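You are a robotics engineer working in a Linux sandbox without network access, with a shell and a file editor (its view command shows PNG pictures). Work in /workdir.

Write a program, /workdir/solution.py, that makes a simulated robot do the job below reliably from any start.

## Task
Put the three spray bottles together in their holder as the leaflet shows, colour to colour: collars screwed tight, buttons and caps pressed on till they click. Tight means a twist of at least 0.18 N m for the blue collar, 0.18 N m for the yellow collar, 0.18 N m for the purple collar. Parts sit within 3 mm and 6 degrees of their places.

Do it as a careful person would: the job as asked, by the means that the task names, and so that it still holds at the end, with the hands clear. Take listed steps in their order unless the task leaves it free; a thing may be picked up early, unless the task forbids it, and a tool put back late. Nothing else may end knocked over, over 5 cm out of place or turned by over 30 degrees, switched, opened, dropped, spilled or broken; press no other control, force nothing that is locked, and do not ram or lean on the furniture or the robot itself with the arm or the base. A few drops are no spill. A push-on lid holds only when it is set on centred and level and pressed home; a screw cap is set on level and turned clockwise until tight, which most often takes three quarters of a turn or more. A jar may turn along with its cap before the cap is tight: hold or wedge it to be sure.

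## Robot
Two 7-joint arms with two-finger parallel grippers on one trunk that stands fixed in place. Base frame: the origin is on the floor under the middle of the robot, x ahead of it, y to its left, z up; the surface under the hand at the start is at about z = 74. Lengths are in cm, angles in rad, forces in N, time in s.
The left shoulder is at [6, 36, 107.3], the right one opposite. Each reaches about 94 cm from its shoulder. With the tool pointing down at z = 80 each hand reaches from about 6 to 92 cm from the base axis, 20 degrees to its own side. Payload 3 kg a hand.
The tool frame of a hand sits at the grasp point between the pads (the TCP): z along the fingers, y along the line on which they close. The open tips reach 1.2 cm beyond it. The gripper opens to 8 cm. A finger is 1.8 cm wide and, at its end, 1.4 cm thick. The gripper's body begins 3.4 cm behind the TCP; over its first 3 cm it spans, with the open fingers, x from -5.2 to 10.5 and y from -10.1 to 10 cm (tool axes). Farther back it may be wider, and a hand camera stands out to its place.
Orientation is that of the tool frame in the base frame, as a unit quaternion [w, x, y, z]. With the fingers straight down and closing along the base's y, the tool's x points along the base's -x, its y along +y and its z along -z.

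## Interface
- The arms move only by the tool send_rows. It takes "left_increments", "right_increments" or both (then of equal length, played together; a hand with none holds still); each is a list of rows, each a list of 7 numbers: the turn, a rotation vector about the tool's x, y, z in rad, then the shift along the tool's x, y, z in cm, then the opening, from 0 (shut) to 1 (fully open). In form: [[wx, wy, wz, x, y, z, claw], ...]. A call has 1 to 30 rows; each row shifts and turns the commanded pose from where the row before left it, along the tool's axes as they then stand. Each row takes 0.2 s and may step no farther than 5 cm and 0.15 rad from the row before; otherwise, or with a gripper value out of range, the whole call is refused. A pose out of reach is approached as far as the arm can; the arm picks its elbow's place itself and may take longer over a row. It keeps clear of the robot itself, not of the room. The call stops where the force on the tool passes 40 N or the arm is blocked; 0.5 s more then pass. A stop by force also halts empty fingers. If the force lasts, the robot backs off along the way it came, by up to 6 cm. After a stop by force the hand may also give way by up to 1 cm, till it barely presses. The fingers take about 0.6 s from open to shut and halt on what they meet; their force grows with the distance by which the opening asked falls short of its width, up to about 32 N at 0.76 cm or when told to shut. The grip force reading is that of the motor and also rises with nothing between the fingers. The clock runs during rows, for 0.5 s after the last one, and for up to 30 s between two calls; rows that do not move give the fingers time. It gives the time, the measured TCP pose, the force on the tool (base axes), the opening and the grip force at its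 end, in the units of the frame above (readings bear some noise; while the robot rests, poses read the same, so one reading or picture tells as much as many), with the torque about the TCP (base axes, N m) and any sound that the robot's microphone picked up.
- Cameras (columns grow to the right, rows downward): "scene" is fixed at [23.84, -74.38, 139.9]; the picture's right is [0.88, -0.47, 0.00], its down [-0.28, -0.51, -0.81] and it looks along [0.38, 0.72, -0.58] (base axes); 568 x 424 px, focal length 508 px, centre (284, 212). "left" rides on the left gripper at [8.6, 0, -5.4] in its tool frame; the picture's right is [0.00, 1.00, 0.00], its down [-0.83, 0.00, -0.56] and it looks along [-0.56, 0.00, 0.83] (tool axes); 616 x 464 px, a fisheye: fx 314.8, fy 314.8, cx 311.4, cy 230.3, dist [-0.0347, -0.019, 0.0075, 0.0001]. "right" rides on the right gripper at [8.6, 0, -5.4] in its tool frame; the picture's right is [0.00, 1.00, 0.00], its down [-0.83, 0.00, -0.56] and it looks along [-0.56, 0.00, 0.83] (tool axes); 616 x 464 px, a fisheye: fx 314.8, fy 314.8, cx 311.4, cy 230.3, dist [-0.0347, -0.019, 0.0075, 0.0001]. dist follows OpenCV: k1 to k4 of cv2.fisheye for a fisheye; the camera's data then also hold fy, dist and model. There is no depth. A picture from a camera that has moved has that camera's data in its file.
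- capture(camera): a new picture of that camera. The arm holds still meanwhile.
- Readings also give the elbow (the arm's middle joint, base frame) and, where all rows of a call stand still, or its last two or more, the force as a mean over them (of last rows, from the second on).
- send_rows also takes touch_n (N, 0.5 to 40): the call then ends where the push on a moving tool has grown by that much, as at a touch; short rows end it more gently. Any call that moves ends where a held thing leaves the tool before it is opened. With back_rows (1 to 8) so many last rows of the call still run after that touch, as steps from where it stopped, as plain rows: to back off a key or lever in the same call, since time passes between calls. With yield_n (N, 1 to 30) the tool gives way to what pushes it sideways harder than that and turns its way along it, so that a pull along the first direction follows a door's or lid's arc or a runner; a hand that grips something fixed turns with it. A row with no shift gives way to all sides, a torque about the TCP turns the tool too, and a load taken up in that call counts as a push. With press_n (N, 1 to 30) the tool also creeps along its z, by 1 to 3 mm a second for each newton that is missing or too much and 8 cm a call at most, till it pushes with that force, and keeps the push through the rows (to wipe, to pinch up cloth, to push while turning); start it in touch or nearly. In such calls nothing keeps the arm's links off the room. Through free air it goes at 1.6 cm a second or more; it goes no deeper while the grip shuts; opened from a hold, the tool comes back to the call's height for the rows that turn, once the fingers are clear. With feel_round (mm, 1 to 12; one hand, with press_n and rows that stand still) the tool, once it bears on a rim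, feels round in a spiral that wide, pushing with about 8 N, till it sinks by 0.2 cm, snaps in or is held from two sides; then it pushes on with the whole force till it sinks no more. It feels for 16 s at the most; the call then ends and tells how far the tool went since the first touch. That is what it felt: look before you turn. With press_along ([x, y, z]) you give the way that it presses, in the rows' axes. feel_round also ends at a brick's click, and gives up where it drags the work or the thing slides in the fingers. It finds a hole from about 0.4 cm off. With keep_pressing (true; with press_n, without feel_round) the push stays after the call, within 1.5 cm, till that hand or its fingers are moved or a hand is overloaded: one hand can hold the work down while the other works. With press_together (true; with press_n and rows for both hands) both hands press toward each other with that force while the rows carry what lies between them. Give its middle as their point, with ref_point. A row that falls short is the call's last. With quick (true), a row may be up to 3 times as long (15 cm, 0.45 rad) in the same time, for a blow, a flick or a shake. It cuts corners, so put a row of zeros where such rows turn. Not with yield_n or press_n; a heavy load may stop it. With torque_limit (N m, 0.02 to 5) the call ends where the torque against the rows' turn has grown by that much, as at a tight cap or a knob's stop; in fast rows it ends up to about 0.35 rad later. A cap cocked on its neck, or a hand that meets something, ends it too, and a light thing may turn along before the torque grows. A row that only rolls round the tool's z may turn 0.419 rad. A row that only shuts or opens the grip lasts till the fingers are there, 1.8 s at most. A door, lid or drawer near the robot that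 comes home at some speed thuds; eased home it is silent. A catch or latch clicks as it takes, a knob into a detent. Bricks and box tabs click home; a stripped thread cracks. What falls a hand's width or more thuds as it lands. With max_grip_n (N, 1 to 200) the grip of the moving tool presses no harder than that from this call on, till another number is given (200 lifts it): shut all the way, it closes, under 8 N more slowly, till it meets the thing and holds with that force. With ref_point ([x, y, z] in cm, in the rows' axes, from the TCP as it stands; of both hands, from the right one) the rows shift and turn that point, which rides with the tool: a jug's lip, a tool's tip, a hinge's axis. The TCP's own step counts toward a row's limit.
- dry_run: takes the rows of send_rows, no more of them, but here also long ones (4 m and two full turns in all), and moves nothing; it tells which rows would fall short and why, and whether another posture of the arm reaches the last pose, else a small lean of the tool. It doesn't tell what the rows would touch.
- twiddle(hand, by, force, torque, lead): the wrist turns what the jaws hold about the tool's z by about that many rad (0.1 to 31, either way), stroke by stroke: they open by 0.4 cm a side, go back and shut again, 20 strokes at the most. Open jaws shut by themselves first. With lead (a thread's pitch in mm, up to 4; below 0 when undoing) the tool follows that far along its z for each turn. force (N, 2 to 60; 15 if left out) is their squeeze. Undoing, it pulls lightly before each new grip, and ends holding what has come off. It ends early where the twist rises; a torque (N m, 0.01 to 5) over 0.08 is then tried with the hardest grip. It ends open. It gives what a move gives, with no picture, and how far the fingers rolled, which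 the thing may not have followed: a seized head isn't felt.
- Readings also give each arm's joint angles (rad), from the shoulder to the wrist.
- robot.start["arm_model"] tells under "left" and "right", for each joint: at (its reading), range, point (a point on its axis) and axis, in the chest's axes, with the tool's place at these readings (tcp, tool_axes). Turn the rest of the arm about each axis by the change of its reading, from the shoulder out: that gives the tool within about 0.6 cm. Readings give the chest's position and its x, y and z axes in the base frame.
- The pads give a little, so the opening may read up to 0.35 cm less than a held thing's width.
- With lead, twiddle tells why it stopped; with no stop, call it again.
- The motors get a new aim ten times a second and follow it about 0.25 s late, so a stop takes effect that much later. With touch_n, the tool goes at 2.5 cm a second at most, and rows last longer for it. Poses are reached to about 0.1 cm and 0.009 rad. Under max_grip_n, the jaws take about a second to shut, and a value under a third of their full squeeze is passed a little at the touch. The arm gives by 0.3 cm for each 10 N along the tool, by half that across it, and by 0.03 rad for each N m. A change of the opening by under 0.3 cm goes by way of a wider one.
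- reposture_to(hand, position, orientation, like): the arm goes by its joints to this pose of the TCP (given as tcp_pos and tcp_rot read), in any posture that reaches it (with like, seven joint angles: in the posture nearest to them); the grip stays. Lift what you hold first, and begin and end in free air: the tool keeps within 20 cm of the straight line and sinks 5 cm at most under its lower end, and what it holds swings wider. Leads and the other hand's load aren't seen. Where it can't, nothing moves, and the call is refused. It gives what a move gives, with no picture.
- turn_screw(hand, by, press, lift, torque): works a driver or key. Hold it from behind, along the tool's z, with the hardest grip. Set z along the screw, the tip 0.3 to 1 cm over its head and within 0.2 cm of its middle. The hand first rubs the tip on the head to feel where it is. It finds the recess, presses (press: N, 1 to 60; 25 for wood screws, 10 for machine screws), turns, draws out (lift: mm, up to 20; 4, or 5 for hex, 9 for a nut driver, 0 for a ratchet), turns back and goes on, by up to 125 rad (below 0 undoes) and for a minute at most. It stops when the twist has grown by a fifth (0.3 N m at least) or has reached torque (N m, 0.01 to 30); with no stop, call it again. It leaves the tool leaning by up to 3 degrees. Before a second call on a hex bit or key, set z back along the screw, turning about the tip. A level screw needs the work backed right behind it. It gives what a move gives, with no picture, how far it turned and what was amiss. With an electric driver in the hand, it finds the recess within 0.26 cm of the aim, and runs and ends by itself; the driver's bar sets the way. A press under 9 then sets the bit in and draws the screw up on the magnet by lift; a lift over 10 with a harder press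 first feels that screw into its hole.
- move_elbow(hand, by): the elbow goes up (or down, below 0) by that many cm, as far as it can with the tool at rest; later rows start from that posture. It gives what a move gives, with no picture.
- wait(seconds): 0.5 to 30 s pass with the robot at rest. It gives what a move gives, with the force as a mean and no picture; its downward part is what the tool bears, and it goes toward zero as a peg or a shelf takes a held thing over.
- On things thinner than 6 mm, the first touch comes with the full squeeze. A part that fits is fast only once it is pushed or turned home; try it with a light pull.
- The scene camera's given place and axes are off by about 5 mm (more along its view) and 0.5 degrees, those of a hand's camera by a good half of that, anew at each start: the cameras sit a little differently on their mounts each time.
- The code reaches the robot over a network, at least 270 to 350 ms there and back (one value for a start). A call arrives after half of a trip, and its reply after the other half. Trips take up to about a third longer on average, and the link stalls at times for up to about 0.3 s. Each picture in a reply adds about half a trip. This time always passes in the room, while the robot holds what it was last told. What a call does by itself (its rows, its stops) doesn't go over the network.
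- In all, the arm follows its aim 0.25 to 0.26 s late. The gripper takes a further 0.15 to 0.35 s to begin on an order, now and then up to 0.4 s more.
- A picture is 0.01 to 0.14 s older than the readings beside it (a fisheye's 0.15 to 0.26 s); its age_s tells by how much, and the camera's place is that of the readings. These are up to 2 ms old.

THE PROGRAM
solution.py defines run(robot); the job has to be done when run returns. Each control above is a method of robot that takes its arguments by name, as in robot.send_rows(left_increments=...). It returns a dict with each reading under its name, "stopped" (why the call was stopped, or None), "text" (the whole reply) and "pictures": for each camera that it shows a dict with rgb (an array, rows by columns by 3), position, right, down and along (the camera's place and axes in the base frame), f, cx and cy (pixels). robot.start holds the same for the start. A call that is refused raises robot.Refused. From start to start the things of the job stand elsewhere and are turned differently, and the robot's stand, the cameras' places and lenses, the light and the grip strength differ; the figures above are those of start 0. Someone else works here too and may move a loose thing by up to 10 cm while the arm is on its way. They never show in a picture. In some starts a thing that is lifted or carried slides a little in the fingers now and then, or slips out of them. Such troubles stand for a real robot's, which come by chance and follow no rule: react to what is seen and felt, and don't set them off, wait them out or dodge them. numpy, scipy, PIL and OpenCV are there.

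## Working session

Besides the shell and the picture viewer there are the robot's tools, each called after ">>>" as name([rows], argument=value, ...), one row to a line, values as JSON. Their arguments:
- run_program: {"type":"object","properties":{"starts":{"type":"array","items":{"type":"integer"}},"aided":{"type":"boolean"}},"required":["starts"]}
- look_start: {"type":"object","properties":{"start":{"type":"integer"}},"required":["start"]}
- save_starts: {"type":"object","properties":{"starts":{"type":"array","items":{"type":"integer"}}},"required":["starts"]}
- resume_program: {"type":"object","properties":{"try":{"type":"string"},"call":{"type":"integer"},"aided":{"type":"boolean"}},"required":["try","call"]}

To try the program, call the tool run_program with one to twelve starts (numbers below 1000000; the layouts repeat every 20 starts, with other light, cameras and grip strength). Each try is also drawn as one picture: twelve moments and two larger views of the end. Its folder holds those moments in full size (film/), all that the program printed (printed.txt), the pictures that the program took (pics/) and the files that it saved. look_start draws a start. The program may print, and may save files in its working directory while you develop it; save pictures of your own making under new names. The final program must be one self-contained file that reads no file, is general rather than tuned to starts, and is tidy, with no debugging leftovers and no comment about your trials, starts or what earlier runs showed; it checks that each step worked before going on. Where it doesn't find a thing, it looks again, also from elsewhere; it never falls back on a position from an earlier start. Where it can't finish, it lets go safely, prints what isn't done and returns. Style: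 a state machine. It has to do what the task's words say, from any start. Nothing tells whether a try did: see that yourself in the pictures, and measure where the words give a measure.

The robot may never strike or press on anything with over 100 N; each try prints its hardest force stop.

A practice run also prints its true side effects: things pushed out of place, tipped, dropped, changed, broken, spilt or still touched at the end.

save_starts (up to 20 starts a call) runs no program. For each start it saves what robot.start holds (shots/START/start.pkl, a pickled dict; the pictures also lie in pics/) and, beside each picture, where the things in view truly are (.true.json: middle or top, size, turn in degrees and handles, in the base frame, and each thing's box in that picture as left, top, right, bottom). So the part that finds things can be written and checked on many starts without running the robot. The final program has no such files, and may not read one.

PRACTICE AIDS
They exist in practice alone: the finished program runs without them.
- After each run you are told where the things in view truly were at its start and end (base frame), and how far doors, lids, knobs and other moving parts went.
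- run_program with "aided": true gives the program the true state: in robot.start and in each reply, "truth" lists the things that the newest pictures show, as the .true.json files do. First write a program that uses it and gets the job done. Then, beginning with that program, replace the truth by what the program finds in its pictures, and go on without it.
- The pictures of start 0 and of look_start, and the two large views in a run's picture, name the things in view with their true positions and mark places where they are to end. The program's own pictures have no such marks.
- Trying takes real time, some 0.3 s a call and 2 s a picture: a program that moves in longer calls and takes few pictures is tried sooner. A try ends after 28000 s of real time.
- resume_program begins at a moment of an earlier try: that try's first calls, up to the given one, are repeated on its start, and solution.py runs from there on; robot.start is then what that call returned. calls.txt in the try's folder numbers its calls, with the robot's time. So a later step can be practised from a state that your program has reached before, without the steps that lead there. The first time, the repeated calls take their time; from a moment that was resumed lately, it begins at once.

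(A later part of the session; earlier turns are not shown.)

```bash
cd /workdir; cat dev/src/b_vision.py
```

```text
# ---------------------------------------------------------------- pictures

class Camera:
    """A hand's camera: its stated seat on the tool, and what calibration adds to that."""

    def __init__(self, picture, tool_pos, tool_rot):
        self.seat_rot = tool_rot.T @ self.axes(picture)
        self.seat_pos = tool_rot.T @ (np.array(picture["position"]) - tool_pos)
        self.correction = np.zeros(6)
        self.table_tint = np.zeros(3)

    @staticmethod
    def axes(picture):
        left, _, right = np.linalg.svd([picture[key] for key in ("right", "down", "along")])
        return (left @ right).T

    def learn_table(self, views):
        """The commonest tint on the table's plane is the table's; colours are judged against it."""
        points = lattice(np.arange(30.0, 70), np.arange(-40.0, 40), [TABLE]).reshape(-1, 3)
        tints = np.vstack([view.pick(view.tint, points[view.sees(points)]) for view in views])
        counts, *bins = np.histogram2d(*tints[:, :2].T, bins=200, range=[(-1, 1)] * 2)
        peak = np.unravel_index(ndimage.gaussian_filter(counts, 2).argmax(), counts.shape)
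        near = np.hypot(*(tints[:, :2] - [bins[0][peak[0]], bins[1][peak[1]]]).T) < 0.05
        self.table_tint = np.median(tints[near], axis=0)


class View:
    """One picture of a hand's camera."""
    LABELS = ("other", "table", "white", "wood") + COLOURS

    def __init__(self, picture, camera, opening):
        self.camera, self.rgb = camera, np.asarray(picture["rgb"])
        self.focal, self.lens = picture["f"], picture["dist"]
        self.middle = np.array([picture["cx"], picture["cy"]])
        self.stated_eye, self.stated_axes = np.array(picture["position"]), Camera.axes(picture)
        self.tool_rot = self.stated_axes @ camera.seat_rot.T
        self.tool_pos = self.stated_eye - self.tool_rot @ camera.seat_pos
        self.hand = [replace(box, half=box.half + 0.1).placed(self.tool_pos, self.tool_rot)
                     for box in finger_boxes(opening) + PALM]

    @property
    def eye(self):
        return self.stated_eye + self.stated_axes @ self.camera.correction[:3]

    @property
    def axes(self):
        return self.stated_axes @ turned(self.camera.correction[3:])

    def project(self, points):
        local = (points - self.eye) @ self.axes
        off_axis = np.hypot(local[..., 0], local[..., 1]) + 1e-12
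        angle = np.arctan2(off_axis, local[..., 2])
        bent = angle * np.polyval([*self.lens[::-1], 1.0], np.minimum(angle * angle, 2.0))
        return self.middle + (self.focal * bent / off_axis)[..., None] * local[..., :2]

    def sees(self, points, blockers=()):
        spots = self.project(points)
        seen = ((spots > 6) & (spots < np.array(self.rgb.shape[1::-1]) - 7)).all(-1)
        seen &= np.linalg.norm(spots - self.middle, axis=-1) < 0.96 * self.focal
        eye = self.eye
        for blocker in [*self.hand, *blockers]:
            seen[seen] = ~blocker.covers(eye, points[seen])
        return seen

    def pick(self, image, points):
        column, row = np.moveaxis(np.rint(self.project(points)).astype(int), -1, 0)
        return image[row.clip(0, image.shape[0] - 1), column.clip(0, image.shape[1] - 1)]

    @cached_property
    def smooth(self):
        return cv2.GaussianBlur(self.rgb.astype(np.float32), (0, 0), 0.6)

    @cached_property
    def tint(self):
        """Logarithms of red over green, blue over green, and green."""
        red, green, blue = np.moveaxis(np.log(cv2.GaussianBlur(self.smooth, (0, 0), 0.6) + 4), -1, 0)
        return np.dstack([red - green, blue - green, green])

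    @cached_property
    def labels(self):
        red, blue, light = np.moveaxis(self.tint - self.camera.table_tint, -1, 0)
        strength = np.hypot(red - 0.09, blue - 0.09)
        hue = np.degrees(np.arctan2(blue - 0.09, red - 0.09))
        tests = [np.hypot(red, 0.6 * blue) < 0.045,
                 (strength < 0.13) & (red > 0.03) & (light > -0.8),
                 (strength > 0.16) & (hue > -67) & (hue < -35),
                 (strength > 0.12) & (hue > 100),
                 (strength > 0.22) & (hue > -100) & (hue <= -67),
                 (strength > 0.12) & (hue > 45) & (hue <= 100)]
        return np.select(tests, range(1, len(self.LABELS))).astype(np.uint8)

    def shows(self, points, label):
        return self.pick(self.labels, points) == self.LABELS.index(label)

    def patches(self, colour):
        return ndimage.binary_fill_holes(self.labels == self.LABELS.index(colour))

    @cached_property
    def faintest(self):
        """The least contrast that counts as an edge; it is lower in the shade."""
        return np.minimum(3.0, 1.0 + 0.022 * cv2.GaussianBlur(self.smooth.mean(2), (0, 0), 2.0))

    @cached_property
    def grain(self):
        """The way that edges run at each pixel, as a doubled angle that saturates with contrast."""
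        image = cv2.GaussianBlur(self.smooth, (0, 0), 0.8)
        across, down = (cv2.Sobel(image, -1, dx, 1 - dx, scale=0.125) for dx in (1, 0))
        xx, yy, xy = (across * across).sum(2), (down * down).sum(2), (across * down).sum(2)
        doubled = np.dstack([xx - yy, 2 * xy]) / (xx + yy + self.faintest ** 2)[..., None]
        return cv2.GaussianBlur(doubled, (0, 0), 0.8)

    def normals(self, edges):
        along = unit(self.project(edges[:, :3] + 0.01 * edges[:, 3:]) - self.project(edges[:, :3]))
        return np.column_stack([-along[:, 1], along[:, 0]])

    def agreement(self, edges, shifts):
        """How well the picture's edges run along the given ones, for each shift of these."""
        x, y = self.normals(edges).T
        grain = self.pick(self.grain, edges[None, :, :3] + shifts[:, None])
        return (grain[..., 0] * (x * x - y * y) + grain[..., 1] * 2 * x * y).sum(1)

    def misses(self, edges, reach):
        """How many pixels beside each given edge point the picture has an edge (nan: none)."""
        normals, steps = self.normals(edges), np.arange(-reach - 1, reach + 1.1, 0.5)
        paths = self.project(edges[:, :3])[:, None] + steps[None, :, None] * normals[:, None]
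        along = (normals[:, ::-1] * [1, -1])[:, None]
        profile = sum(cv2.remap(self.smooth, (paths + k * along).astype(np.float32), None,
                                cv2.INTER_CUBIC, borderMode=cv2.BORDER_REPLICATE) for k in (-1, 0, 1))
        slope = np.linalg.norm(profile[:, 2:] - profile[:, :-2], axis=2) / 3
        before, here, after, steps = slope[:, :-2], slope[:, 1:-1], slope[:, 2:], steps[2:-2]
        peaks = here * (here >= np.maximum(before, after)) * np.exp(-0.5 * (steps / reach) ** 2)
        best = np.arange(len(edges)), peaks.argmax(1)
        bend = np.minimum(before[best] - 2 * here[best] + after[best], -1e-6)
        clear = peaks[best] > self.pick(self.faintest, edges[:, :3])
        return np.where(clear, steps[best[1]] + (before[best] - after[best]) / bend / 4, np.nan)

    def slopes(self, edges):
        """Pixels that each edge point moves across its edge for a shift of 1 cm along each axis."""
        points, normals = edges[:, :3], self.normals(edges)
        moved = self.project(points[None] + 0.01 * np.eye(3)[:, None]) - self.project(points)
        return 100 * (moved * normals).sum(-1).T

    def edges_of(self, things, blockers=()):
        """The edges of things that this picture should show."""
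        edges = [thing.outline(self.eye) for thing in things]
        return np.vstack([own[self.sees(own[:, :3], [*blockers, *(t for t in things if t is not thing)])]
                          for thing, own in zip(things, edges)])


# ---------------------------------------------------------------- fitting models to pictures

def robust_step(slopes, misses, drift, leeway):
    """The least-squares step that discounts stray edges and keeps drift within its leeway."""
    found = np.isfinite(misses)
    slopes, misses = slopes[found], misses[found]
    stiffness, step = 1 / np.maximum(leeway, 1e-5) ** 2, np.zeros(len(drift))
    for width in (3.0, 1.5, 0.8, 0.5, 0.5):
        weighted = slopes.T / (1 + ((misses - slopes @ step) / width) ** 2)
        step = np.linalg.solve(weighted @ slopes + np.diag(stiffness), weighted @ misses - stiffness * drift)
    return step


def moved(things, motion):
    """Things shifted, and turned about the first one's origin, as one body."""
    pivot, rot = things[0].pos, turned(motion[3:])
    return [replace(t, pos=pivot + motion[:3] + rot @ (t.pos - pivot), rot=rot @ t.rot) for t in things]


def fit(views, things, leeway, blockers=(), axes=np.eye(3), drift=None):
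    """Moves things as one body onto the pictures' edges.

    leeway holds the expected error along and about the given axes. Returns the moved things and
    the share of their edge points that the pictures bear out.
    """
    drift = np.zeros(6) if drift is None else drift
    for reach in (3.5, 2.5, 2.0, 2.0):
        slopes, misses = [], []
        for view in views:
            edges = view.edges_of(things, blockers)
            if len(edges):
                slope = view.slopes(edges)
                slopes.append(np.hstack([slope @ axes, np.cross(edges[:, :3] - things[0].pos, slope) @ axes]))
                misses.append(view.misses(edges, reach))
        if sum(map(len, misses)) < 12:
            return things, 0.0
        slopes, misses = np.vstack(slopes), np.concatenate(misses)
        step = robust_step(slopes, misses, drift, np.array(leeway))
        things, drift = moved(things, np.r_[axes @ step[:3], axes @ step[3:]]), drift + step
    return things, float(np.mean(np.abs(misses - slopes @ step) < 1.0))


def best_shift(views, things, shifts, blockers=()):
    """The shift at which things agree best with the pictures' edges, and that agreement."""
    total, count = np.zeros(len(shifts)), 0
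    for view in views:
        edges = view.edges_of(things, blockers)
        if len(edges):
            total, count = total + view.agreement(edges, shifts), count + len(edges)
    return shifts[total.argmax()], total.max() / max(count, 12)


def locate(views, guesses, reach, blockers=(), spin=0.0):
    """Searches round each guess (a list of things) on its level, and fits the best one there."""
    step = 2.0 * min(np.linalg.norm(view.eye - guesses[0][0].pos) / view.focal for view in views)
    shifts = lattice(spread(reach, step), spread(reach, step), [0.0]).reshape(-1, 3)
    trials = [(*best_shift(views, guess, shifts, blockers), guess) for guess in guesses]
    shift, _, guess = max(trials, key=lambda trial: trial[1])
    return fit(views, moved(guess, np.r_[shift, 0, 0, 0]), (0.3, 0.3, 0, 0, 0, spin), blockers)


def locate_held(view, part, blockers):
    """Fits a part that sits between the fingers as it is thought to. Returns it with its support."""
    (still,), support = fit([view], [part], (0.04, 0.03, 0.02, 0.004, 0.004, 0.01), blockers, view.tool_rot)
    return still, support


def pixels_apart(view, part, other):
    ends = [view.project(np.array([p.at(p.shape.bottom), p.at(p.shape.top)])) for p in (part, other)]
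    return np.linalg.norm(ends[0] - ends[1], axis=1).max()


def locate_slipped(view, part, blockers):
    """The pose of a held part if it seems to have slid down or swung between the fingers, else None."""
    axes, (_, support) = view.tool_rot, locate_held(view, part, blockers)
    shift, _ = best_shift([view], [part], np.outer(np.arange(-0.4, 2.0, 0.03), -UP), blockers)
    leeway = (0.02, 0.02, 0.1, 0.004, 0.004, 0.01)
    (slid,), better = fit([view], [replace(part, pos=part.pos + shift)], leeway, blockers)
    if abs(slid.pos[2] - part.pos[2]) > 0.15 and better > max(support + 0.03, 0.6):
        return slid
    if support > 0.6:
        return None
    shifts = lattice(spread(0.9, 0.06), [0.0], 0.6 + spread(1.2, 0.06)).reshape(-1, 3) @ axes.T
    trials = []
    for angle in spread(0.6, 0.06):
        rot = turned(angle * axes[:, 1])
        swung = replace(part, pos=view.tool_pos + rot @ (part.pos - view.tool_pos), rot=rot @ part.rot)
        shift, agreement = best_shift([view], [swung], shifts, blockers)
        trials.append((agreement, replace(swung, pos=swung.pos + shift)))
    fits = [fit([view], [guess], (0.2, 0.03, 0.2, 0.004, 0.06, 0.01), blockers, axes)
            for _, guess in sorted(trials, key=lambda trial: -trial[0])[:4]]
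    (swung,), better = max(fits, key=lambda found: found[1])
    return swung if better > max(support + 0.2, 0.6) and pixels_apart(view, part, swung) > 5 else None


def calibrate(camera, views, holder):
    """Finds the camera's true seat and the holder's place from pictures of the holder.

    Returns the holder and the share of its edge points that the pictures bear out.
    """
    leeway, drift = np.array([0.4, 0.4, 0.6, 0.01, 0.01, 0.01, 2.0, 2.0, 0.1]), np.zeros(9)
    drift[:6] = camera.correction
    sightings = []
    for view in views:
        rough, _ = locate([view], [moved([holder], np.r_[0, 0, 0, turn * UP]) for turn in spread(0.04, 0.02)],
                          1.2, spin=0.1)
        (exact,), support = fit([view], rough, (0.5, 0.5, 0.8, 0.01, 0.01, 0.03))
        if support > 0.5 and len(view.edges_of([exact])) > 70:
            sightings.append((view, exact))
    if len(sightings) < 2:
        return holder, 0.0
    for round_ in range(6):
        slopes, misses = [], []
        for view, exact in sightings:
            seen = view.sees(exact.outline(view.eye)[:, :3])
            edges = holder.outline(view.eye)[seen]
            if round_ == 0:
                offsets = view.project(exact.outline(view.eye)[seen, :3]) - view.project(edges[:, :3])
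                misses.append((offsets * view.normals(edges)).sum(1))
            else:
                misses.append(view.misses(edges, 2.0))
            slope, points = view.slopes(edges), edges[:, :3]
            slopes.append(np.hstack([-slope @ view.axes, -np.cross(points - view.eye, slope) @ view.axes,
                                     slope[:, :2], np.cross(points - holder.pos, slope)[:, 2:]]))
        slopes, misses = np.vstack(slopes), np.concatenate(misses)
        step = robust_step(slopes, misses, drift, leeway)
        drift += step
        camera.correction = drift[:6].copy()
        holder, = moved([holder], np.r_[step[6:8], 0, 0, 0, step[8]])
    return holder, float(np.mean(np.abs(misses - slopes @ step) < 1.0))


# ---------------------------------------------------------------- finding things by colour

FOUND = 0.6
CELL = 0.5
WORKSPACE = lattice(np.arange(15, 105, CELL), np.arange(-70, 70, CELL), [0.0])[:, :, 0]


def share(views, points, label, blockers=()):
    """For each point, the share of the pictures that see it in which it has the label's colour."""
    shown = np.array([view.shows(points, label) for view in views])
    some, shares = shown.any(0), np.zeros(points.shape[:-1])
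    seen = np.array([view.sees(points[some], blockers) for view in views])
    shares[some] = (seen & shown[:, some]).sum(0) / np.maximum(seen.sum(0), 1)
    return shares
< truncated lines 298-312 >
...map_coordinates(image, cells, order=1).mean(1))
        scores = np.prod(scores, axis=0) ** (1 / len(maps))
        if scores.max() > best[3]:
            best = (*places[scores.argmax()], angle, scores.max())
    return best


def find_holder(views):
    top = WORKSPACE + (TABLE + Holder.HEIGHT) * UP
    strip = np.mean(Holder.STRIP[:2])
    maps = [(share(views, top, colour), [(0, y + along) for along in spread(2.6, 0.65)])
            for colour, y in Holder.SPACING.items()]
    wood = [(x - strip, y) for x in (-1.5, 0, 1.5, 3) for y in (-12, -5.5, -4.2, -3, 3, 4.2, 5.5, 12)]
    maps.append((share(views, top, "wood"), wood))
    x, y, angle, score = best_pattern(maps, maps[1][0] > 0.3, spread(math.pi, 0.035))
    pos = np.array([x, y, TABLE + Holder.HEIGHT]) - spun(angle) @ [strip, 0, 0]
    return Holder(pos, spun(angle)) if score > 0.4 else None


def find_stand(views, count):
    """Finds the stand by its wooden top and the white pumps in it, of which there are at least count."""
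    top = WORKSPACE + (TABLE + Stand.HEIGHT) * UP
    wood = share(views, top, "wood")
    board = [(x, y) for x in (-2.1, 2.1) for y in spread(8.2, 2.05)]
    board += [(x, y) for x in (-1, 0, 1) for y in (-8.2, -2.75, 2.75, 8.2)]
    pumps = [(x, slot + y) for slot in Stand.SLOTS for x, y in itertools.product((-0.5, 0, 0.5), repeat=2)]
    maps = [(wood ** 2, board), (share(views, top + 0.3 * UP, "white"), pumps)]
    anchors = ndimage.uniform_filter(wood, 9) > 0.4
    x, y, angle, score = best_pattern(maps, anchors, spread(math.pi / 2, 0.035))
    return Stand(np.array([x, y, TABLE + Stand.HEIGHT]), spun(angle)) if score > 0.3 * math.sqrt(count) else None


def stand_is_gone(views, stand):
    """Tells whether the pictures show the place of the stand's top, and little wood there."""
    board = lattice([-2.1, 2.1], spread(8.2, 2.05), [0.0]).reshape(-1, 3) @ stand.rot.T + stand.pos
    seen = np.any([view.sees(board) for view in views], axis=0)
    return seen.mean() > 0.5 and share(views, board[seen], "wood").mean() < 0.55


def bare_table(views):
    """The cells of the workspace where some picture shows the table itself."""
    cells = WORKSPACE + TABLE * UP
    return ndimage.binary_opening(share(views, cells, "table") > 0.15, np.ones((2, 2)))


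def find_leaflet(views, bare):
    along = spread(Leaflet.HALF - 1, 2.0)
    front = [(x, y) for x in (-0.6, -1.5) for y in along]
    beside = [(x, y * (Leaflet.HALF + gap)) for x in (1, 3, 5) for y in (-1, 1) for gap in (0.6, 1.5)]
    sheet = [(x, y) for x in (0.6, 1.5, 5) for y in along]
    paper = share(views, WORKSPACE + TABLE * UP, "white")
    free = bare.astype(float)
    maps = [(free, front), (free, beside), (1 - free, sheet), (np.sqrt(paper), sheet)]
    anchors = ndimage.binary_dilation(bare) & (ndimage.maximum_filter(paper, 5) > 0.5)
    anchors &= ndimage.binary_dilation(~bare)
    x, y, angle, score = best_pattern(maps, anchors, spread(0.7, 0.025))
    return Leaflet(np.array([x, y, TABLE]), spun(angle)) if score > 0.6 else None


def colour_spots(views, kind, colour, cells, blockers):
    """Free places on the table where a part may stand, judged by colour alone, likeliest first."""
    shape = SHAPES[kind]
    core = cells + (TABLE + (0.85 if kind in ("bottle", "button") else 0.5) * shape.top) * UP
    blur = 0.35 * min(shape.radius, 1.5) / CELL
    inner = ndimage.gaussian_filter(share(views, core, colour, blockers), blur)
    score = inner - 0.8 * ndimage.gaussian_filter(inner, 1.5 * shape.radius / CELL)
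    peaks = (score == ndimage.maximum_filter(score, 3)) & (score > 0.08)
    spots = (cells + TABLE * UP)[peaks][np.argsort(-score[peaks])]
    for box in boxes_of(blockers):
        spots = spots[box.gap(spots + 0.3 * UP) > 0.3]
    around = share(views, spots[:, None] + circle(shape.radius + 1.0, 0)[:, :3], "table")
    return spots[(around > 0).mean(1) > 0.35]


def colour_match(views, part, blockers):
    """The share of the part's inside that shows in its colour."""
    radius, bottom, top = part.shape.tiers[{"bottle": 1, "pump": 3}.get(part.kind, 0)]
    heights = (0.0, 0.5) if part.kind == "bottle" else (0.4, 0.9)
    inside = np.vstack([circle(0.6 * radius, bottom + k * (top - bottom))[:, :3] for k in heights])
    points = inside @ part.rot.T + part.pos
    seen = [view.sees(points, blockers) for view in views]
    hits = sum((mask & view.shows(points, part.colour)).sum() for view, mask in zip(views, seen))
    return hits / np.sum(seen) if np.sum(seen) > 0.6 * len(points) else 0.0


def nearest_views(views, part, blockers):
    views = [view for view in views if view.sees(part.at(0.7 * part.shape.top)[None], blockers)[0]]
    return sorted(views, key=lambda view: np.linalg.norm(view.eye - part.pos))[:5]


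def spins_of(part, angles):
    """The part turned about the vertical through its middle."""
    return [[part.posed(spun(angle) @ part.rot)] for angle in angles]


def credit(views, part, blockers):
    """How far a fit can be trusted, by the part's colour and by how large it shows."""
    pixels = sum(2 * part.shape.radius * view.focal / np.linalg.norm(view.eye - part.pos) for view in views)
    return min(1.0, colour_match(views, part, blockers) / 0.6) * min(1.0, pixels / 20)


def sight_part(views, guess, reach, blockers):
    """Looks for a part near a guess. Returns it with a score between 0 and 1."""
    views = nearest_views(views, guess, blockers)
    if not views:
        return guess, 0.0
    angles = spread(math.pi / 4, math.pi / 20)[1:] if guess.kind == "bottle" else (0.0,)
    (part,), support = locate(views, spins_of(guess, angles), reach, blockers, 0.1 * (len(angles) > 1))
    return part, support * credit(views, part, blockers)


def resight(view, part, blockers):
    """A known part as a close picture shows it; None if it has gone, and unchanged if it is hidden."""
    if len(view.edges_of([part], blockers)) < 0.4 * len(part.outline(view.eye)):
        return part
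    angles = spread(0.2, 0.1) if part.kind == "bottle" or part.lying else (0.0,)
    (seen,), support = locate([view], spins_of(part, angles), 1.0, blockers, 0.1 * (len(angles) > 1))
    return seen if support + 0.25 * colour_match([view], seen, blockers) > 0.68 else None


def sight_seated(views, seat, stack, blockers):
    """Looks for a part on its seat or right above it. Returns it with a score between 0 and 1."""
    views = nearest_views(views, seat, blockers)
    if not views:
        return seat, 0.0
    guesses = [[replace(seat, pos=seat.pos + rise * UP)] for rise in np.arange(0, seat.shape.snug + 0.3, 0.1)]
    found, _ = locate(views, guesses, 0.15, blockers + stack)
    (part,), support = fit(views, found, (0.1, 0.1, 0.1, 0.02, 0.02, 0), blockers + stack)
    return part, support * credit(views, part, blockers)


def find_parts(views, kind, colour, blockers, cells=WORKSPACE):
    """The upright parts of a kind and colour on the table, each with its score, best first."""
    spots = colour_spots(views, kind, colour, cells, blockers)[:10 if colour == "white" else 4]
    found = [sight_part(views, Part(kind, colour, pos), 1.5 if kind == "bottle" else 1.0, blockers)
             for pos in spots]
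    found.sort(key=lambda item: -item[1])
    return [(part, score) for i, (part, score) in enumerate(found)
            if all(np.linalg.norm(part.pos - other.pos) > part.shape.radius for other, _ in found[:i])]


# ---------------------------------------------------------------- finding a part that has fallen

def colour_clouds(views, model, centre, reach, things):
    """Places round a point that show a part's colour from all sides, likeliest first."""
    heights = np.arange(TABLE + 0.7, TABLE + (15 if model.kind == "pump" else 8.5), CELL)
    points = lattice(centre[0] + spread(reach, CELL), centre[1] + spread(reach, CELL), heights)
    shown = np.array([view.pick(view.patches(model.colour), points) for view in views])
    some = shown.sum(0) > 1
    spots, votes, doubts = points[some], 0, 0
    alike = [thing for thing in things if isinstance(thing, Leaflet) or getattr(thing, "colour", "") == model.colour]
    for view, hit in zip(views, shown[:, some]):
        seen = view.sees(spots, things)
        behind = view.eye + (spots - view.eye) * (view.eye[2] - TABLE) / (view.eye[2] - spots[:, 2:])
        votes, doubts = votes + (seen & hit & view.sees(behind, alike)), doubts + (seen & ~hit)
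    cloud = np.zeros(some.shape)
    cloud[some] = np.clip(votes - 1 - 2 * doubts, 0, 2) / 2
    size = model.shape.width / 2 / CELL
    score = ndimage.gaussian_filter(cloud, 0.5 * size) - ndimage.gaussian_filter(cloud, 1.5 * size)
    peaks = (score == ndimage.maximum_filter(score, 3 + 2 * int(size))) & (score > 0.04)
    spots = points[peaks]
    spots = spots[np.argsort(-score[peaks] / (15 + np.linalg.norm(spots - centre, axis=1)))]
    for box in boxes_of(things):
        spots = spots[box.gap(spots) > 0.2]
    return spots


def shrink_into(views, maps, part, blockers, freedom):
    """Moves a part till it shows inside the patches of its colour; also tells how far it still sticks out.

    maps hold each pixel's distance from those patches; freedom marks the shifts and turns allowed.
    """
    skin = np.vstack([box.skin(max(0.7, 0.6 * part.shape.radius)) for box in Part(*part.name, np.zeros(3)).boxes()])
    scale = np.diag([1.0] * 3 + [1 / part.shape.top] * 3)[:, np.flatnonzero(freedom)]
    for _ in range(2):
        arms = skin @ part.rot.T + part.pos - part.middle
        seen = [view.sees(part.middle + arms, blockers) for view in views]

        def excess(amounts):
            motion = scale @ amounts
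            points = part.middle + motion[:3] + arms @ turned(motion[3:]).T
            beside = [ndimage.map_coordinates(image, view.project(points[mask]).T[::-1], order=1, mode="nearest")
                      * np.linalg.norm(view.eye - part.middle) / view.focal for view, image, mask in zip(views, maps, seen)]
            return np.concatenate([*beside, 3 * (TABLE - 0.1 - points[:, 2]).clip(0), 0.03 * amounts])

        result = optimize.least_squares(excess, np.full(scale.shape[1], 0.1), loss="soft_l1", f_scale=0.1, ftol=0.01)
        motion = scale @ result.x
        part = replace(part, pos=part.pos + motion[:3]).posed(turned(motion[3:]) @ part.rot)
    return part, np.abs(result.fun).mean()


def resting_poses(model, spot, things):
    """A part upright, upside down and lying in several ways, on whatever is under a spot."""
    tops = [box.centre[2] + box.extent[2] for box in boxes_of(things) if box.gap(np.r_[spot[:2], box.centre[2]]) < 0.3]
    levels = {TABLE, max([TABLE] + [top for top in tops if top < spot[2]])}
    rots = [spun(angle) @ turned([0, model.shape.lying_tilt, 0]) for angle in np.arange(8) * math.pi / 4]
    if model.kind != "pump":
        rots += [spun(angle) * [1, up, up] for angle in (0, math.pi / 4)[:1 + (model.kind == "bottle")] for up in (1, -1)]
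    parts = [replace(model, pos=model.pos + spot - model.middle).posed(rot) for rot in rots]
    return [replace(part, pos=part.pos + (level - part.lowest) * UP) for part in parts for level in levels]


def likeliest(trials, count):
    """Of parts with their errors, the best ones that differ in axis or height."""
    parts = [part for part, _ in sorted(trials, key=lambda trial: trial[1])]
    return [part for i, part in enumerate(parts)
            if all(part.rot[:, 2] @ other.rot[:, 2] < 0.98 or abs(part.pos[2] - other.pos[2]) > 0.3
                   for other in parts[:i])][:count]


def plausibility(views, part, blockers):
    """Lowers the score of a fit that shows little, lies inside another thing or lacks the colour."""
    shown = sum(len(view.edges_of([part], blockers)) / (1 + len(part.outline(view.eye))) for view in views)
    apart = all(box.gap(part.middle) > 0.35 * min(part.shape.width, part.shape.top) for box in boxes_of(blockers) + [TABLE_TOP])
    return apart * min(1.0, shown / 1.5) * credit(views, part, blockers)


def pin_down(views, maps, model, spot, blockers):
    """The pose of a part at a spot, with its score: at rest on something level, or else propped up."""
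    trials = [shrink_into(views, maps, part, blockers, (1, 1, 0, 0, 0, 1)) for part in resting_poses(model, spot, blockers)]
    lying = likeliest([trial for trial in trials if trial[0].lying], 4)
    fits = []
    for part in lying + likeliest([trial for trial in trials if not trial[0].lying], 4):
        step = 0.2 / (part.shape.top - part.shape.bottom)
        angles = spread(0.3, step) if part.lying or part.kind == "bottle" else (0.0,)
        fits.append(locate(views, spins_of(part, angles), 0.6, blockers, 0.1 * (len(angles) > 1)))
    starts = [replace(part, pos=part.pos + spot - part.middle) for part in lying]
    for part in likeliest([shrink_into(views, maps, start, blockers, [1] * 6) for start in starts], 2):
        found, support = fit(views, [part], (0.3, 0.3, 0.3, 0.15, 0.15, 0.15), blockers)
        fits.append((found, support - 0.1))
    return max(((part, support * plausibility(views, part, blockers)) for (part,), support in fits), key=lambda item: item[1])


def hollowness(view, part, height, blockers):
    """How patchily an end face of a part is lit, and how squarely the picture shows it."""
    radius, outward = part.shape.radius, part.rot[:, 2] * (1 if height else -1)
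    rings = np.vstack([circle(k * radius, height)[:, :3] for k in (0.1, 0.3, 0.5, 0.7)])
    face = rings @ part.rot.T + part.pos
    squareness = unit(view.eye - part.at(height)) @ outward
    if squareness < 0.35 or not view.sees(face, blockers).all():
        return 0.0, 0.0
    light, plane = np.log(view.pick(view.smooth.mean(2), face) + 4), rings * [1, 1, 0] + UP
    return np.std(light - plane @ np.linalg.lstsq(plane, light, rcond=None)[0]), squareness


def right_way_round(views, part, blockers):
    """A cap or a button has much the same outline both ways round; its open end is the one with shade in it."""
    if part.kind not in ("cap", "button"):
        return part
    ends = [(sign, *hollowness(view, part, height, blockers))
            for view in views for sign, height in ((1, 0.0), (-1, part.shape.top))]
    agrees = sum(sign * weight * (hollow - 0.07) for sign, hollow, weight in ends) >= 0
    return part if agrees else part.posed(part.rot * [1, -1, -1])


def find_fallen(views, model, centre, reach, things):
    """Parts like the model in any pose round a point, each with its score, best first."""
    maps, found = [ndimage.distance_transform_edt(~view.patches(model.colour)) for view in views], []
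    for spot in colour_clouds(views, model, centre, reach, things)[:7 if reach > 10 else 3] if views else ():
        blockers = [thing for thing in things if not isinstance(thing, Part) or np.linalg.norm(thing.pos - spot) < 20]
        part, score = pin_down(views, maps, model, spot, blockers)
        found.append((right_way_round(views, part, blockers), score))
    return sorted(found, key=lambda item: -item[1])
```

```bash
cd /workdir; cat dev/src/c_arm.py dev/src/d_plan.py
```

```text
# ---------------------------------------------------------------- arms

FULL_OPENING = 8.0
FINGER_ROOM = 1.1
WRIST_RADIUS = 7.0
TWIST_RANGE = (-3.2, 1.65)
THREAD_PITCH_MM = 3.0
STRIDE, CARRYING_STRIDE, TURN_STRIDE = 4.0, 1.5, 0.13      # per row


class Setback(Exception):
    """A step did not go as planned; the state machine decides what follows."""


@dataclass(eq=False)
class Pose:
    """A tool pose: fingers down, turned by yaw, then tipped by pitch toward the camera's side."""
    pos: np.ndarray
    yaw: float
    pitch: float

    @cached_property
    def rot(self):
        cos, sin = math.cos(self.pitch), math.sin(self.pitch)
        return spun(self.yaw) @ [[-cos, 0, -sin], [0, 1, 0], [sin, 0, -cos]]

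    def raised(self, height):
        return replace(self, pos=self.pos + height * UP)

    def at_height(self, z):
        return self.raised(z - self.pos[2])

    def towards(self, other, share):
        return Pose(self.pos + share * (other.pos - self.pos), self.yaw + share * (other.yaw - self.yaw),
                    self.pitch + share * (other.pitch - self.pitch))


def tip_depth(pitch):
    """How far the finger tips reach below the grasp point."""
    return 1.2 * math.cos(pitch) + 0.9 * abs(math.sin(pitch))


class Arm:
    def __init__(self, robot, name):
        self.robot, self.name, self.side = robot, name, 1 if name == "left" else -1
        self.shoulder = np.array([6.0, 36.0 * self.side, 107.3])
        self.home = Pose(np.array([42.0, 52.0 * self.side, 106.0]), 0.0, 0.0)
        self.clicked = False    # whether a click has been heard since this was last reset
        self.read(robot.start, 0.0)
        self.opening = min(self.width, FULL_OPENING)
        self.camera = Camera(robot.start["pictures"][name], self.pose.pos, self.rot)

    def read(self, reply, yaw_near):
        self.reply = reply
        w, x, y, z = reply[f"{self.name}_tcp_rot"]
        self.rot = rot = Rotation.from_quat([x, y, z, w]).as_matrix()
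        yaw = yaw_near + wrapped(math.atan2(-rot[0, 1], rot[1, 1]) - yaw_near)
        self.pose = Pose(np.array(reply[f"{self.name}_tcp_pos"], float), yaw, math.atan2(rot[2, 0], -rot[2, 2]))
        self.width = reply[f"{self.name}_grip_width"]
        self.force = np.array(reply[f"{self.name}_force"])
        self.twist_felt = reply[f"{self.name}_moment"][2]
        self.joints = reply[f"{self.name}_joint angles"]
        self.listen(reply)

    def listen(self, reply):
        sounds = [line for line in reply.get("text", "").splitlines() if line.startswith("heard")]
        self.clicked |= any("snap" in line or "click" in line for line in sounds)

    def look(self):
        reply = self.robot.capture(camera=self.name)
        self.listen(reply)
        return View(reply["pictures"][self.name], self.camera, self.width)

    def send(self, steps, turn=0.0, **options):
        """Plays steps (turn and shift in the tool's axes); tells whether the call was stopped."""
        rows = [[*map(float, step), self.opening / FULL_OPENING] for step in steps]
        reply = self.robot.send_rows(**{f"{self.name}_increments": rows}, **options)
        self.read(reply, self.pose.yaw + turn / 2)
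        return bool(reply["stopped"])

    def follow(self, poses, stride=STRIDE, **options):
        """Moves through the poses along straight lines; tells whether it was stopped."""
        path = [self.pose]
        for pose in poses:
            last = path[-1]
            angle = math.hypot(pose.yaw - last.yaw, pose.pitch - last.pitch)
            count = math.ceil(max(np.linalg.norm(pose.pos - last.pos) / stride, angle / TURN_STRIDE, 1e-6))
            path += [last.towards(pose, (i + 1) / count) for i in range(count)]
        rots = [self.rot] + [pose.rot for pose in path[1:]]
        steps = [np.r_[Rotation.from_matrix(rot.T @ after).as_rotvec(), rot.T @ (end.pos - start.pos)]
                 for rot, after, start, end in zip(rots, rots[1:], path, path[1:])]
        return any(self.send(steps[i:i + 30], path[min(i + 30, len(steps))].yaw - path[i].yaw, **options)
                   for i in range(0, len(steps), 30))

    def shift(self, offset, stride=1.0, **options):
        count = math.ceil(np.linalg.norm(offset) / stride + 1e-6)
        return self.send([np.r_[0, 0, 0, self.rot.T @ offset / count]] * count, **options)

    def rest(self, rows, **options):
        return self.send(np.zeros((rows, 6)), **options)

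    def set_opening(self, opening):
        self.opening = min(opening, FULL_OPENING)
        self.rest(2)

    def feel_way_down(self, force):
        self.shift(0.3 * UP)
        self.rest(2, press_n=force, feel_round=3, press_along=(self.rot.T @ -UP).tolist())

    def press_till_click(self):
        """Presses harder and harder on what the tool already touches, unless that gives way."""
        floor = self.pose.pos[2] - 0.5
        for force in (12, 18, 25):
            if not self.clicked and self.pose.pos[2] > floor:
                self.rest(6, press_n=force, press_along=(self.rot.T @ -UP).tolist())

    def twiddle(self, angle, torque):
        """Turns what stands between the fingers; tells how far, and whether something stopped it."""
        reply = self.robot.twiddle(hand=self.name, by=angle, force=20, torque=torque,
                                   lead=math.copysign(THREAD_PITCH_MM, angle))
        self.read(reply, self.bearing(self.pose.pos) + self.side * reply[f"{self.name}_joint angles"][6])
        self.opening = min(self.width, FULL_OPENING)
        return abs(reply["fingers rolled"]), bool(reply["stopped"])

    def tighten(self, torque):
        """Grips and turns in small steps; tells whether the wrist has felt the torque beyond doubt."""
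        self.set_opening(0.0)
        felt = []
        for _ in range(25):
            self.send([[0, 0, 0.02, 0, 0, 0], [0] * 6, [0] * 6])
            felt.insert(0, self.twist_felt)
            if any(np.mean(felt[:n]) > torque + 0.09 / math.sqrt(n) for n in range(1, len(felt) + 1)):
                return True
        return False

    def remoteness(self, pos):
        """How far a point is from the distance at which the arm works best."""
        return abs(np.linalg.norm((pos - self.shoulder)[:2]) - 52)

    def bearing(self, pos):
        return math.atan2(pos[1] - self.shoulder[1], pos[0] - self.shoulder[0])

    def yaw_for(self, pos, twist):
        return self.bearing(pos) + self.side * twist

    def wrist(self, pose):
        """The middle of the wrist joint."""
        axis = pose.rot[:, 2]
        flange = pose.pos - 20.7 * axis
        outward = unit((flange - self.shoulder) * [1, 1, 0])
        return flange - 8.8 * unit(outward - (outward @ axis) * axis)

    def strain(self, pose):
        """How awkward a pose is for the arm; infinite if it can't be reached."""
        axis, wrist = pose.rot[:, 2], self.wrist(pose) - self.shoulder
        span, outward = np.linalg.norm(wrist), unit((pose.pos - 20.7 * axis - self.shoulder) * [1, 1, 0])
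        across = -self.side * pose.pos[1]
        if not 24.0 < span < 70.3 or across > 26:
            return math.inf
        forearm = 0.21 - math.asin(wrist[2] / span) + math.acos((span ** 2 + 478) / (78.6 * span))
        bend = math.atan2(-axis[2], axis @ outward) - forearm
        twist = self.side * (pose.yaw - self.bearing(pose.pos))
        sideways = abs(outward[0] * axis[1] - outward[1] * axis[0])
        if bend < -0.3 or not TWIST_RANGE[0] + 1.5 * sideways <= twist <= TWIST_RANGE[1] - 1.5 * sideways:
            return math.inf
        return (0.4 * max(0.0, span - 66) + 0.2 * max(0.0, 27 - span) + 8 * max(0.0, 0.1 - bend) + 3 * (bend < 0)
                + 0.3 * sideways / (0.3 + abs(bend)) + 0.04 * abs(twist + 0.3) + 0.05 * max(0.0, across - 15))

    def straighten(self):
        """Brings a swivelled elbow or a flipped wrist back, with the tool where it is."""
        if abs(self.joints[2]) < 0.65 and abs(self.joints[4]) < 1.5:
            return
        pose, bearing = self.pose, self.bearing(self.pose.pos)
        x, y, z, w = Rotation.from_matrix(pose.rot).as_quat()
        like = [-self.side * bearing, 0.0, 0.0, 2.3, 0.0, 1.0, self.side * (pose.yaw - bearing)]
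        try:
            reply = self.robot.reposture_to(hand=self.name, position=pose.pos.tolist(),
                                            orientation=[w, x, y, z], like=like)
        except self.robot.Refused:
            return
        self.read(reply, pose.yaw)


# ---------------------------------------------------------------- room for the hand

HAND_SKIN = np.vstack([box.skin(0.6 if box.half.min() < 4 else 1.6) for box in PALM + MOUNTS])


def hand_skin(opening):
    return np.vstack([HAND_SKIN] + [box.skin(0.35) for box in finger_boxes(opening)])


def clearance(skin, pose, boxes, enough, too_little=-math.inf):
    """The least distance between points that ride with the tool and the boxes, between two limits."""
    points, least = pose.rot @ skin.T + pose.pos[:, None], enough
    low, high = points.min(1), points.max(1)
    for box in boxes:
        start, end = box.centre - box.extent - enough, box.centre + box.extent + enough
        if least >= too_little and (end > low).all() and (start < high).all():
            near = points[:, ((points > start[:, None]) & (points < end[:, None])).all(0)]
            least = min(least, box.gap(near.T).min(initial=enough))
    return least


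# ---------------------------------------------------------------- what is known of the table

ORDER = ("bottle", "pump", "collar", "button", "cap")


def colour_of(kind, bottle):
    return "white" if kind in ("pump", "button") else bottle


class Scene:
    def __init__(self):
        self.holder = self.stand = self.leaflet = None
        self.loose = []                                     # parts that are not home yet
        self.strays = []                                    # what looks like a part but can't be grasped
        self.stacks = {colour: [] for colour in COLOURS}    # parts in the pockets, lowest first
        self.doubt = np.zeros(WORKSPACE.shape[:2])          # cells that may hold something else

    def fixtures(self):
        return [thing for thing in (self.holder, self.stand, self.leaflet) if thing]

    def things(self, without=()):
        everything = self.fixtures() + self.loose + self.strays + sum(self.stacks.values(), [])
        return [thing for thing in everything if thing not in without]

    def seat_of(self, kind, colour):
        """A part as it will stand when it is home."""
        stack = self.stacks[colour]
        pos = self.holder.pocket(colour) + SHAPES[kind].seat * UP
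        if stack:
            pos[:2] = [part for part in stack if part.kind != "button"][-1].pos[:2]
        return Part(kind, colour_of(kind, colour), pos, self.holder.rot)

    def loose_like(self, model):
        return [part for part in self.loose if part.name == model.name]

    def add_parts(self, views, kind, colour, count):
        """Takes up as many parts of a kind and colour as are missing, if the pictures show them."""
        found = []
        if kind == "pump" and self.stand:
            slots = [self.stand.pos + self.stand.rot @ [0, y, 0] for y in Stand.SLOTS]
            found = [sight_part(views, Part(kind, colour, slot), 1.0, self.fixtures()) for slot in slots]
        elif kind != "pump" and count:
            found = find_parts(views, kind, colour, self.things())
        self.add_found(found, count)

    def add_found(self, found, count):
        """Takes up the first few of some scored sightings that are sure and new."""
        for part, score in found:
            if count and score > FOUND and not any(part.is_at(other) for other in self.loose + self.strays):
                self.loose.append(part)
                count -= 1

    def add_seated(self, views, kind, colour):
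        """Takes up a part that has come to stand on its seat or above it."""
        stack = self.stacks[colour]
        part, score = sight_seated(views, self.seat_of(kind, colour), stack, self.things(without=stack))
        if score > FOUND + 0.1:
            self.loose.append(part)

    def follow_stand(self, views):
        """If the stand has been moved, notes its new place and forgets the pumps at the old one."""
        new = find_stand(views, 1) if self.stand is None or stand_is_gone(views, self.stand) else None
        if new:
            self.stand = new
            self.loose = [part for part in self.loose if part.kind != "pump" or part.lying]

    def refit_stack(self, view, colour, others=()):
        """Updates the places of the parts in a pocket, within their play, if the picture bears them out."""
        stack, pocket = self.stacks[colour], self.holder.pocket(colour)
        blockers = self.things(without=stack) + list(others)
        found, _ = locate([view], [stack], 0.25, blockers)
        found, support = fit([view], found, (0.1, 0.1, 0, 0, 0, 0.04), blockers)
        for i, part in enumerate(found if support > 0.6 else ()):
            rest = blockers + found[:i] + found[i + 1:]
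            (single,), own = fit([view], [part], (0.05, 0.05, 0, 0, 0, 0), rest)
            part = single if own > 0.6 and len(view.edges_of([single], rest)) > 28 else part
            if np.linalg.norm((part.pos - pocket)[:2]) < 0.3:
                stack[i] = part

    def top_sits(self, view, colour, rise):
        """Tells whether the picture shows the top part of a stack upright, so much above its seat."""
        self.refit_stack(view, colour)
        top = self.stacks[colour][-1:]
        (seen,), support = fit([view], top, (0.05, 0.05, 0.3, 0.03, 0.03, 0), self.things(without=top))
        error = seen.pos[2] - self.seat_of(seen.kind, colour).pos[2] - rise
        return support > 0.55 and abs(error) < 0.22 and seen.tilt < 0.08

    def note_doubts(self, bare):
        """Marks what is neither bare table nor a known thing; on the table it weighs more."""
        doubt = ~bare
        for box in boxes_of(self.things()):
            doubt &= box.gap(WORKSPACE + (TABLE + 0.3) * UP) > 1.5
        patches, _ = ndimage.label(bare)
        table = patches == np.bincount(patches[bare]).argmax()
        hull = cv2.convexHull(np.argwhere(table)[:, ::-1].astype(np.int32))
        inside = cv2.fillConvexPoly(np.zeros(bare.shape, np.uint8), hull, 1)
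        self.doubt = ndimage.binary_opening(doubt, np.ones((3, 3))) * (0.15 + 0.85 * inside)

    def doubts_under(self, points):
        """For those of the points that are low, the doubt about the place under them."""
        cells = np.rint((points[points[:, 2] < TABLE + 11, :2] - WORKSPACE[0, 0, :2]) / CELL).astype(int)
        return self.doubt[tuple(cells.clip(0, np.array(self.doubt.shape) - 1).T)]

    def roomy_spots(self, near):
        """Bare places on the table, far from tall things, the best first."""
        spots = WORKSPACE[::4, ::4] + TABLE * UP
        room = np.minimum(CELL * ndimage.distance_transform_edt(self.doubt == 0)[::4, ::4] - 4, 8.0)
        for thing in self.things():
            small = isinstance(thing, Part) and thing.kind != "bottle"
            for box in thing.boxes():
                room = np.minimum(room, 2 * box.gap(spots) - 6 if small else box.gap(spots) - 6)
        score = room - 0.08 * np.linalg.norm(spots - near, axis=-1)
        return spots[room > 0][np.argsort(-score[room > 0])]


# ---------------------------------------------------------------- choosing poses

PITCHES = (0.0, 0.2, -0.2, 0.35, -0.35, 0.5, -0.5, 0.65, 0.8)
OFFSETS = (0.0, 0.3, -0.3, 0.6, -0.6)
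HOVER = 7.0
AWKWARD = 4.0
CEILING = 110.0


@dataclass(eq=False)
class Plan:
    """How a part is picked up, and whether it then goes home or is only set down elsewhere."""
    part: Part
    arm: Arm = None
    grasp: Pose = None
    cost: float = math.inf
    homeward: bool = True


def cheapest(plans):
    return min(plans, key=lambda plan: plan.cost)


def gripped(part, arm):
    """A part in the tool frame, as the fingers have centred and squared it."""
    held = within(part, arm.pose.pos, arm.rot)
    axis, closing = unit(held.rot[:, 2] * [1, 0, 1]), np.array([0.0, 1.0, 0.0])
    return replace(held, pos=held.pos * [1, 0, 1], rot=np.column_stack([np.cross(closing, axis), closing, axis]))


def upright_pitch(held):
    """The pitch at which a part, given in the tool frame, stands upright."""
    return math.atan2(held.rot[0, 2], -held.rot[2, 2])


def resting_pitch(held):
    """The pitch for setting a held part down, and how many quarter turns it then lacks to upright."""
    upright, low, high = upright_pitch(held), min(PITCHES), max(PITCHES)
    pitches = [upright - math.copysign(quarters * math.pi / 2, upright) for quarters in range(3)]
    quarters = next(i for i, pitch in enumerate(pitches) if low - 0.32 < pitch < high + 0.32)
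    return min(high, max(low, pitches[quarters])), quarters


def holding_pose(held, seat, yaw):
    """The tool pose at which the held part stands upright on the seat."""
    pose = Pose(seat.pos, yaw, upright_pitch(held))
    return replace(pose, pos=seat.pos - pose.rot @ held.pos)


def grasp_pose(part, yaw, pitch, offset=0.0):
    """The pose in which the fingers hold a part and their tips stay above its lowest face."""
    pose, shape = Pose(part.pos, yaw, pitch), part.shape
    lean = math.acos(min(1.0, abs(pose.rot[:, 2] @ part.rot[:, 2])))
    height = shape.grip + tip_depth(lean) - tip_depth(0.0)
    pos = part.at(shape.top - height if part.tilt > 2.4 else height) + spun(yaw) @ [offset, 0, 0]
    pos[2] = max(pos[2], part.lowest + tip_depth(pitch) + 0.2)
    return replace(pose, pos=pos)


class Planner:
    def __init__(self, scene, arms):
        self.scene, self.arms = scene, arms
        self.failed = []        # plans that have failed

    def yaws_for(self, arm, part):
        """The yaws at which the fingers close squarely on a part."""
        if part.lying:
            square, step = math.atan2(part.rot[1, 2], part.rot[0, 2]), math.pi
        elif part.kind == "bottle":
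            square, step = heading(part.rot), math.pi / 2
        else:
            nearest = min(self.scene.fixtures(), key=lambda thing: thing.boxes()[0].gap(part.pos))
            square, step = heading(nearest.rot), math.pi / 16
        bearing = arm.bearing(part.pos)
        yaws = bearing + wrapped(square - bearing, step) + spread(2 * math.pi, step)
        return [yaw for yaw in yaws if TWIST_RANGE[0] <= arm.side * (yaw - bearing) <= TWIST_RANGE[1]]

    def crowding(self, skin, pose, wrist, boxes):
        """How tight a pose is for the hand; infinite if it would touch something."""
        body = HAND_SKIN @ pose.rot.T + pose.pos
        room = min(clearance(skin, pose, boxes, 1.6, 0.12), 2 * (body[:, 2].min() - TABLE))
        if wrist[2] < TABLE + 22:
            room = min(room, min(box.gap(wrist) for box in boxes) - WRIST_RADIUS)
        if room < 0.12:
            return math.inf
        return 2.0 * (1.6 - room) ** 2 + 20 * max(0.0, 0.4 - room) + min(3.0, self.scene.doubts_under(body).sum() / 80)

    def best_pose(self, arm, options, part, things, bound=math.inf):
        """Of poses with their own costs, the one with the least strain and crowding, and its cost."""
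        things = [thing for thing in things
                  if not isinstance(thing, Part) or np.linalg.norm((thing.pos - part.pos)[:2]) > 0.8]
        boxes, skin = boxes_of(things), hand_skin(part.shape.width + FINGER_ROOM)
        near = [thing for thing in things if np.linalg.norm(thing.pos - part.pos) < 25]
        ranked = [(cost + max(arm.strain(pose), arm.strain(pose.raised(12))), pose) for pose, cost in options]
        best = None, math.inf
        for cost, pose in sorted(ranked, key=lambda item: item[0]):
            if cost >= min(bound, best[1]):
                break
            eye, mark = pose.pos + pose.rot @ arm.camera.seat_pos, part.at(max(0.3, part.shape.top - 2))[None]
            cost += self.crowding(skin, pose, arm.wrist(pose), boxes)
            if cost < best[1]:
                cost += sum(any(thing.covers(eye + rise * UP, mark)[0] for thing in near) for rise in (3, HOVER))
                best = min(best, (pose, cost), key=lambda item: item[1])
        return best

    def grasps(self, arm, part, pitch, offset, homeward):
        """The grasps at one pitch and offset, each with its cost."""
        for yaw in self.yaws_for(arm, part):
            pose = grasp_pose(part, yaw, pitch, offset)
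            _, quarters = resting_pitch(within(part, pose.pos, pose.rot))
            if quarters == 0 or not homeward:
                failures = sum(plan.part is part and plan.arm is arm and abs(plan.grasp.yaw - yaw) < 0.5
                               and abs(plan.grasp.pitch - pitch) < 0.25 for plan in self.failed)
                yield pose, 8 * quarters + 5 * failures

    def picking(self, part, busy_arm, seat=None, things=None):
        """The arm and grasp that suit picking a part up and, given its seat, putting it home."""
        best, things = Plan(part), things or self.scene.things()
        offsets = OFFSETS[:1] if part.lying or part.kind in ("bottle", "pump") else OFFSETS
        for offset, pitch, arm in itertools.product(offsets, PITCHES, self.arms):
            cost = 2.5 * abs(pitch) + 7 * abs(offset) + 0.3 * (arm is not busy_arm)
            hides_seat = seat and part.kind in ("collar", "cap") and pitch > 0.55
            if cost >= best.cost or hides_seat:
                continue
            options = self.grasps(arm, part, pitch, offset, bool(seat))
            grasp, picking = self.best_pose(arm, options, part, things, best.cost - cost)
            cost += picking
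            if seat and grasp:
                cost += self.placing(arm, within(part, grasp.pos, grasp.rot), seat, grasp.yaw, best.cost - cost)[1]
            if cost < best.cost:
                best = Plan(part, arm, grasp, cost, bool(seat))
        return best

    def placing(self, arm, held, seat, yaw_now, bound=math.inf):
        options = [(holding_pose(held, seat, yaw), 0.03 * abs(yaw - yaw_now)) for yaw in self.yaws_for(arm, seat)]
        return self.best_pose(arm, options, seat, self.scene.things(), bound)

    def fetching(self, seat, busy_arm):
        """The plan for a seat; failing that, one that stands its part up or moves a neighbour away."""
        parts = self.scene.loose_like(seat)
        plan = cheapest([Plan(None)] + [self.picking(part, busy_arm, seat) for part in parts
                                        if part.tilt < 0.3 or part.kind == "pump"])
        neighbours = [other for other in self.scene.loose if other not in parts and other.kind != "pump"
                      and any(np.linalg.norm(other.pos - part.pos) < 12 for part in parts)]
        for others in (parts, neighbours):
            if others and plan.arm is None:
                plan = cheapest(self.picking(part, busy_arm) for part in others)
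        return plan

    def screwing(self, collar, busy_arm):
        plans = []
        for arm in self.arms:
            options = [(grasp_pose(collar, yaw, 0.0), 0.5 * (arm is not busy_arm)) for yaw in self.yaws_for(arm, collar)]
            plans.append(Plan(collar, arm, *self.best_pose(arm, options, collar, self.scene.things())))
        return cheapest(plans)

    def parking(self, arm, held):
        """A pose that sets the held part down where it can be picked up well; None if it can't stand."""
        if held.kind == "pump":
            return None
        pitch, quarters = resting_pitch(held)
        leans = (min(PITCHES), max(PITCHES)) if quarters else (0.0,)
        rot = Pose(arm.pose.pos, 0.0, pitch).rot
        height = max(0.1 + tip_depth(pitch), -carried(held, 0.0, rot).lowest)
        best = None, math.inf
        for spot in self.scene.roomy_spots(arm.pose.pos)[:600:10]:
            pos, options = spot + height * UP, []
            for yaw in arm.bearing(spot) + spread(math.pi, math.pi / 8):
                later = max(arm.strain(Pose(pos, yaw, lean)) for lean in leans)
                options.append((Pose(pos, yaw, pitch), later + 0.03 * abs(yaw - arm.pose.yaw)))
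            found = self.best_pose(arm, options, replace(held, pos=spot), self.scene.things(), best[1])
            best = min(best, found, key=lambda item: item[1])
            if best[1] < 1.0:
                break
        return best[0]

    def crossing(self, arm, goal, opening, held):
        """Poses that lead from above the hand to above the goal. A load stays low, so that it can't fall far."""
        start, boxes = arm.pose, boxes_of(self.scene.things()) + [TABLE_TOP]
        skin = np.vstack([hand_skin(opening)[::5]] + [box.skin(1.0) for box in (held.boxes() if held else [])])
        radius = min(40.0, *(np.linalg.norm((pose.pos - arm.shoulder)[:2]) for pose in (start, goal)))
        stride, margin = (CARRYING_STRIDE, 2.0) if held else (STRIDE, 2.5)
        length = max(np.linalg.norm((goal.pos - start.pos)[:2]), abs(goal.yaw - start.yaw) * STRIDE / TURN_STRIDE)
        poses = [start.towards(goal, k) for k in np.linspace(0, 1, 2 + int(1.1 * length / stride))]
        for pose in poses:
            outward = (pose.pos - arm.shoulder) * [1, 1, 0]
            pose.pos += unit(outward) * max(0.0, radius - np.linalg.norm(outward))

        def is_clear(pose):
            unsure = held and (self.scene.doubts_under(skin @ pose.rot.T + pose.pos) > 0.5).sum() > 5
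            return not unsure and clearance(skin, pose, boxes, margin, margin) >= margin

        levels = np.arange(start.pos[2] + margin if held else max(start.pos[2], goal.pos[2]), CEILING, 1.0)
        needs = [next((z for z in levels if is_clear(pose.at_height(z))), CEILING) for pose in poses]
        needs[-1] = max(needs[-1], goal.pos[2])
        needs = ndimage.maximum_filter1d(needs, 3 if held else 2 * len(poses))
        heights = np.minimum(np.maximum.accumulate(needs), np.maximum.accumulate(needs[::-1])[::-1])
        return [pose.at_height(z) for pose, z in zip(poses, heights)]

    def clearing(self, busy_arm):
        """A plan to move a part away that the filled holder would hem in; None if there is no need."""
        scene = self.scene
        for part in scene.loose:
            if part.kind in ORDER[2:] and scene.holder.boxes()[0].gap(part.pos) < 10:
                stacks = [scene.seat_of(kind, colour) for kind in ORDER[:ORDER.index(part.kind) + 1]
                          for colour in COLOURS]
                later = self.picking(part, busy_arm, things=scene.fixtures() + stacks)
                if later.cost > AWKWARD and (now := self.picking(part, busy_arm)).cost < later.cost:
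                    return now
        return None
```

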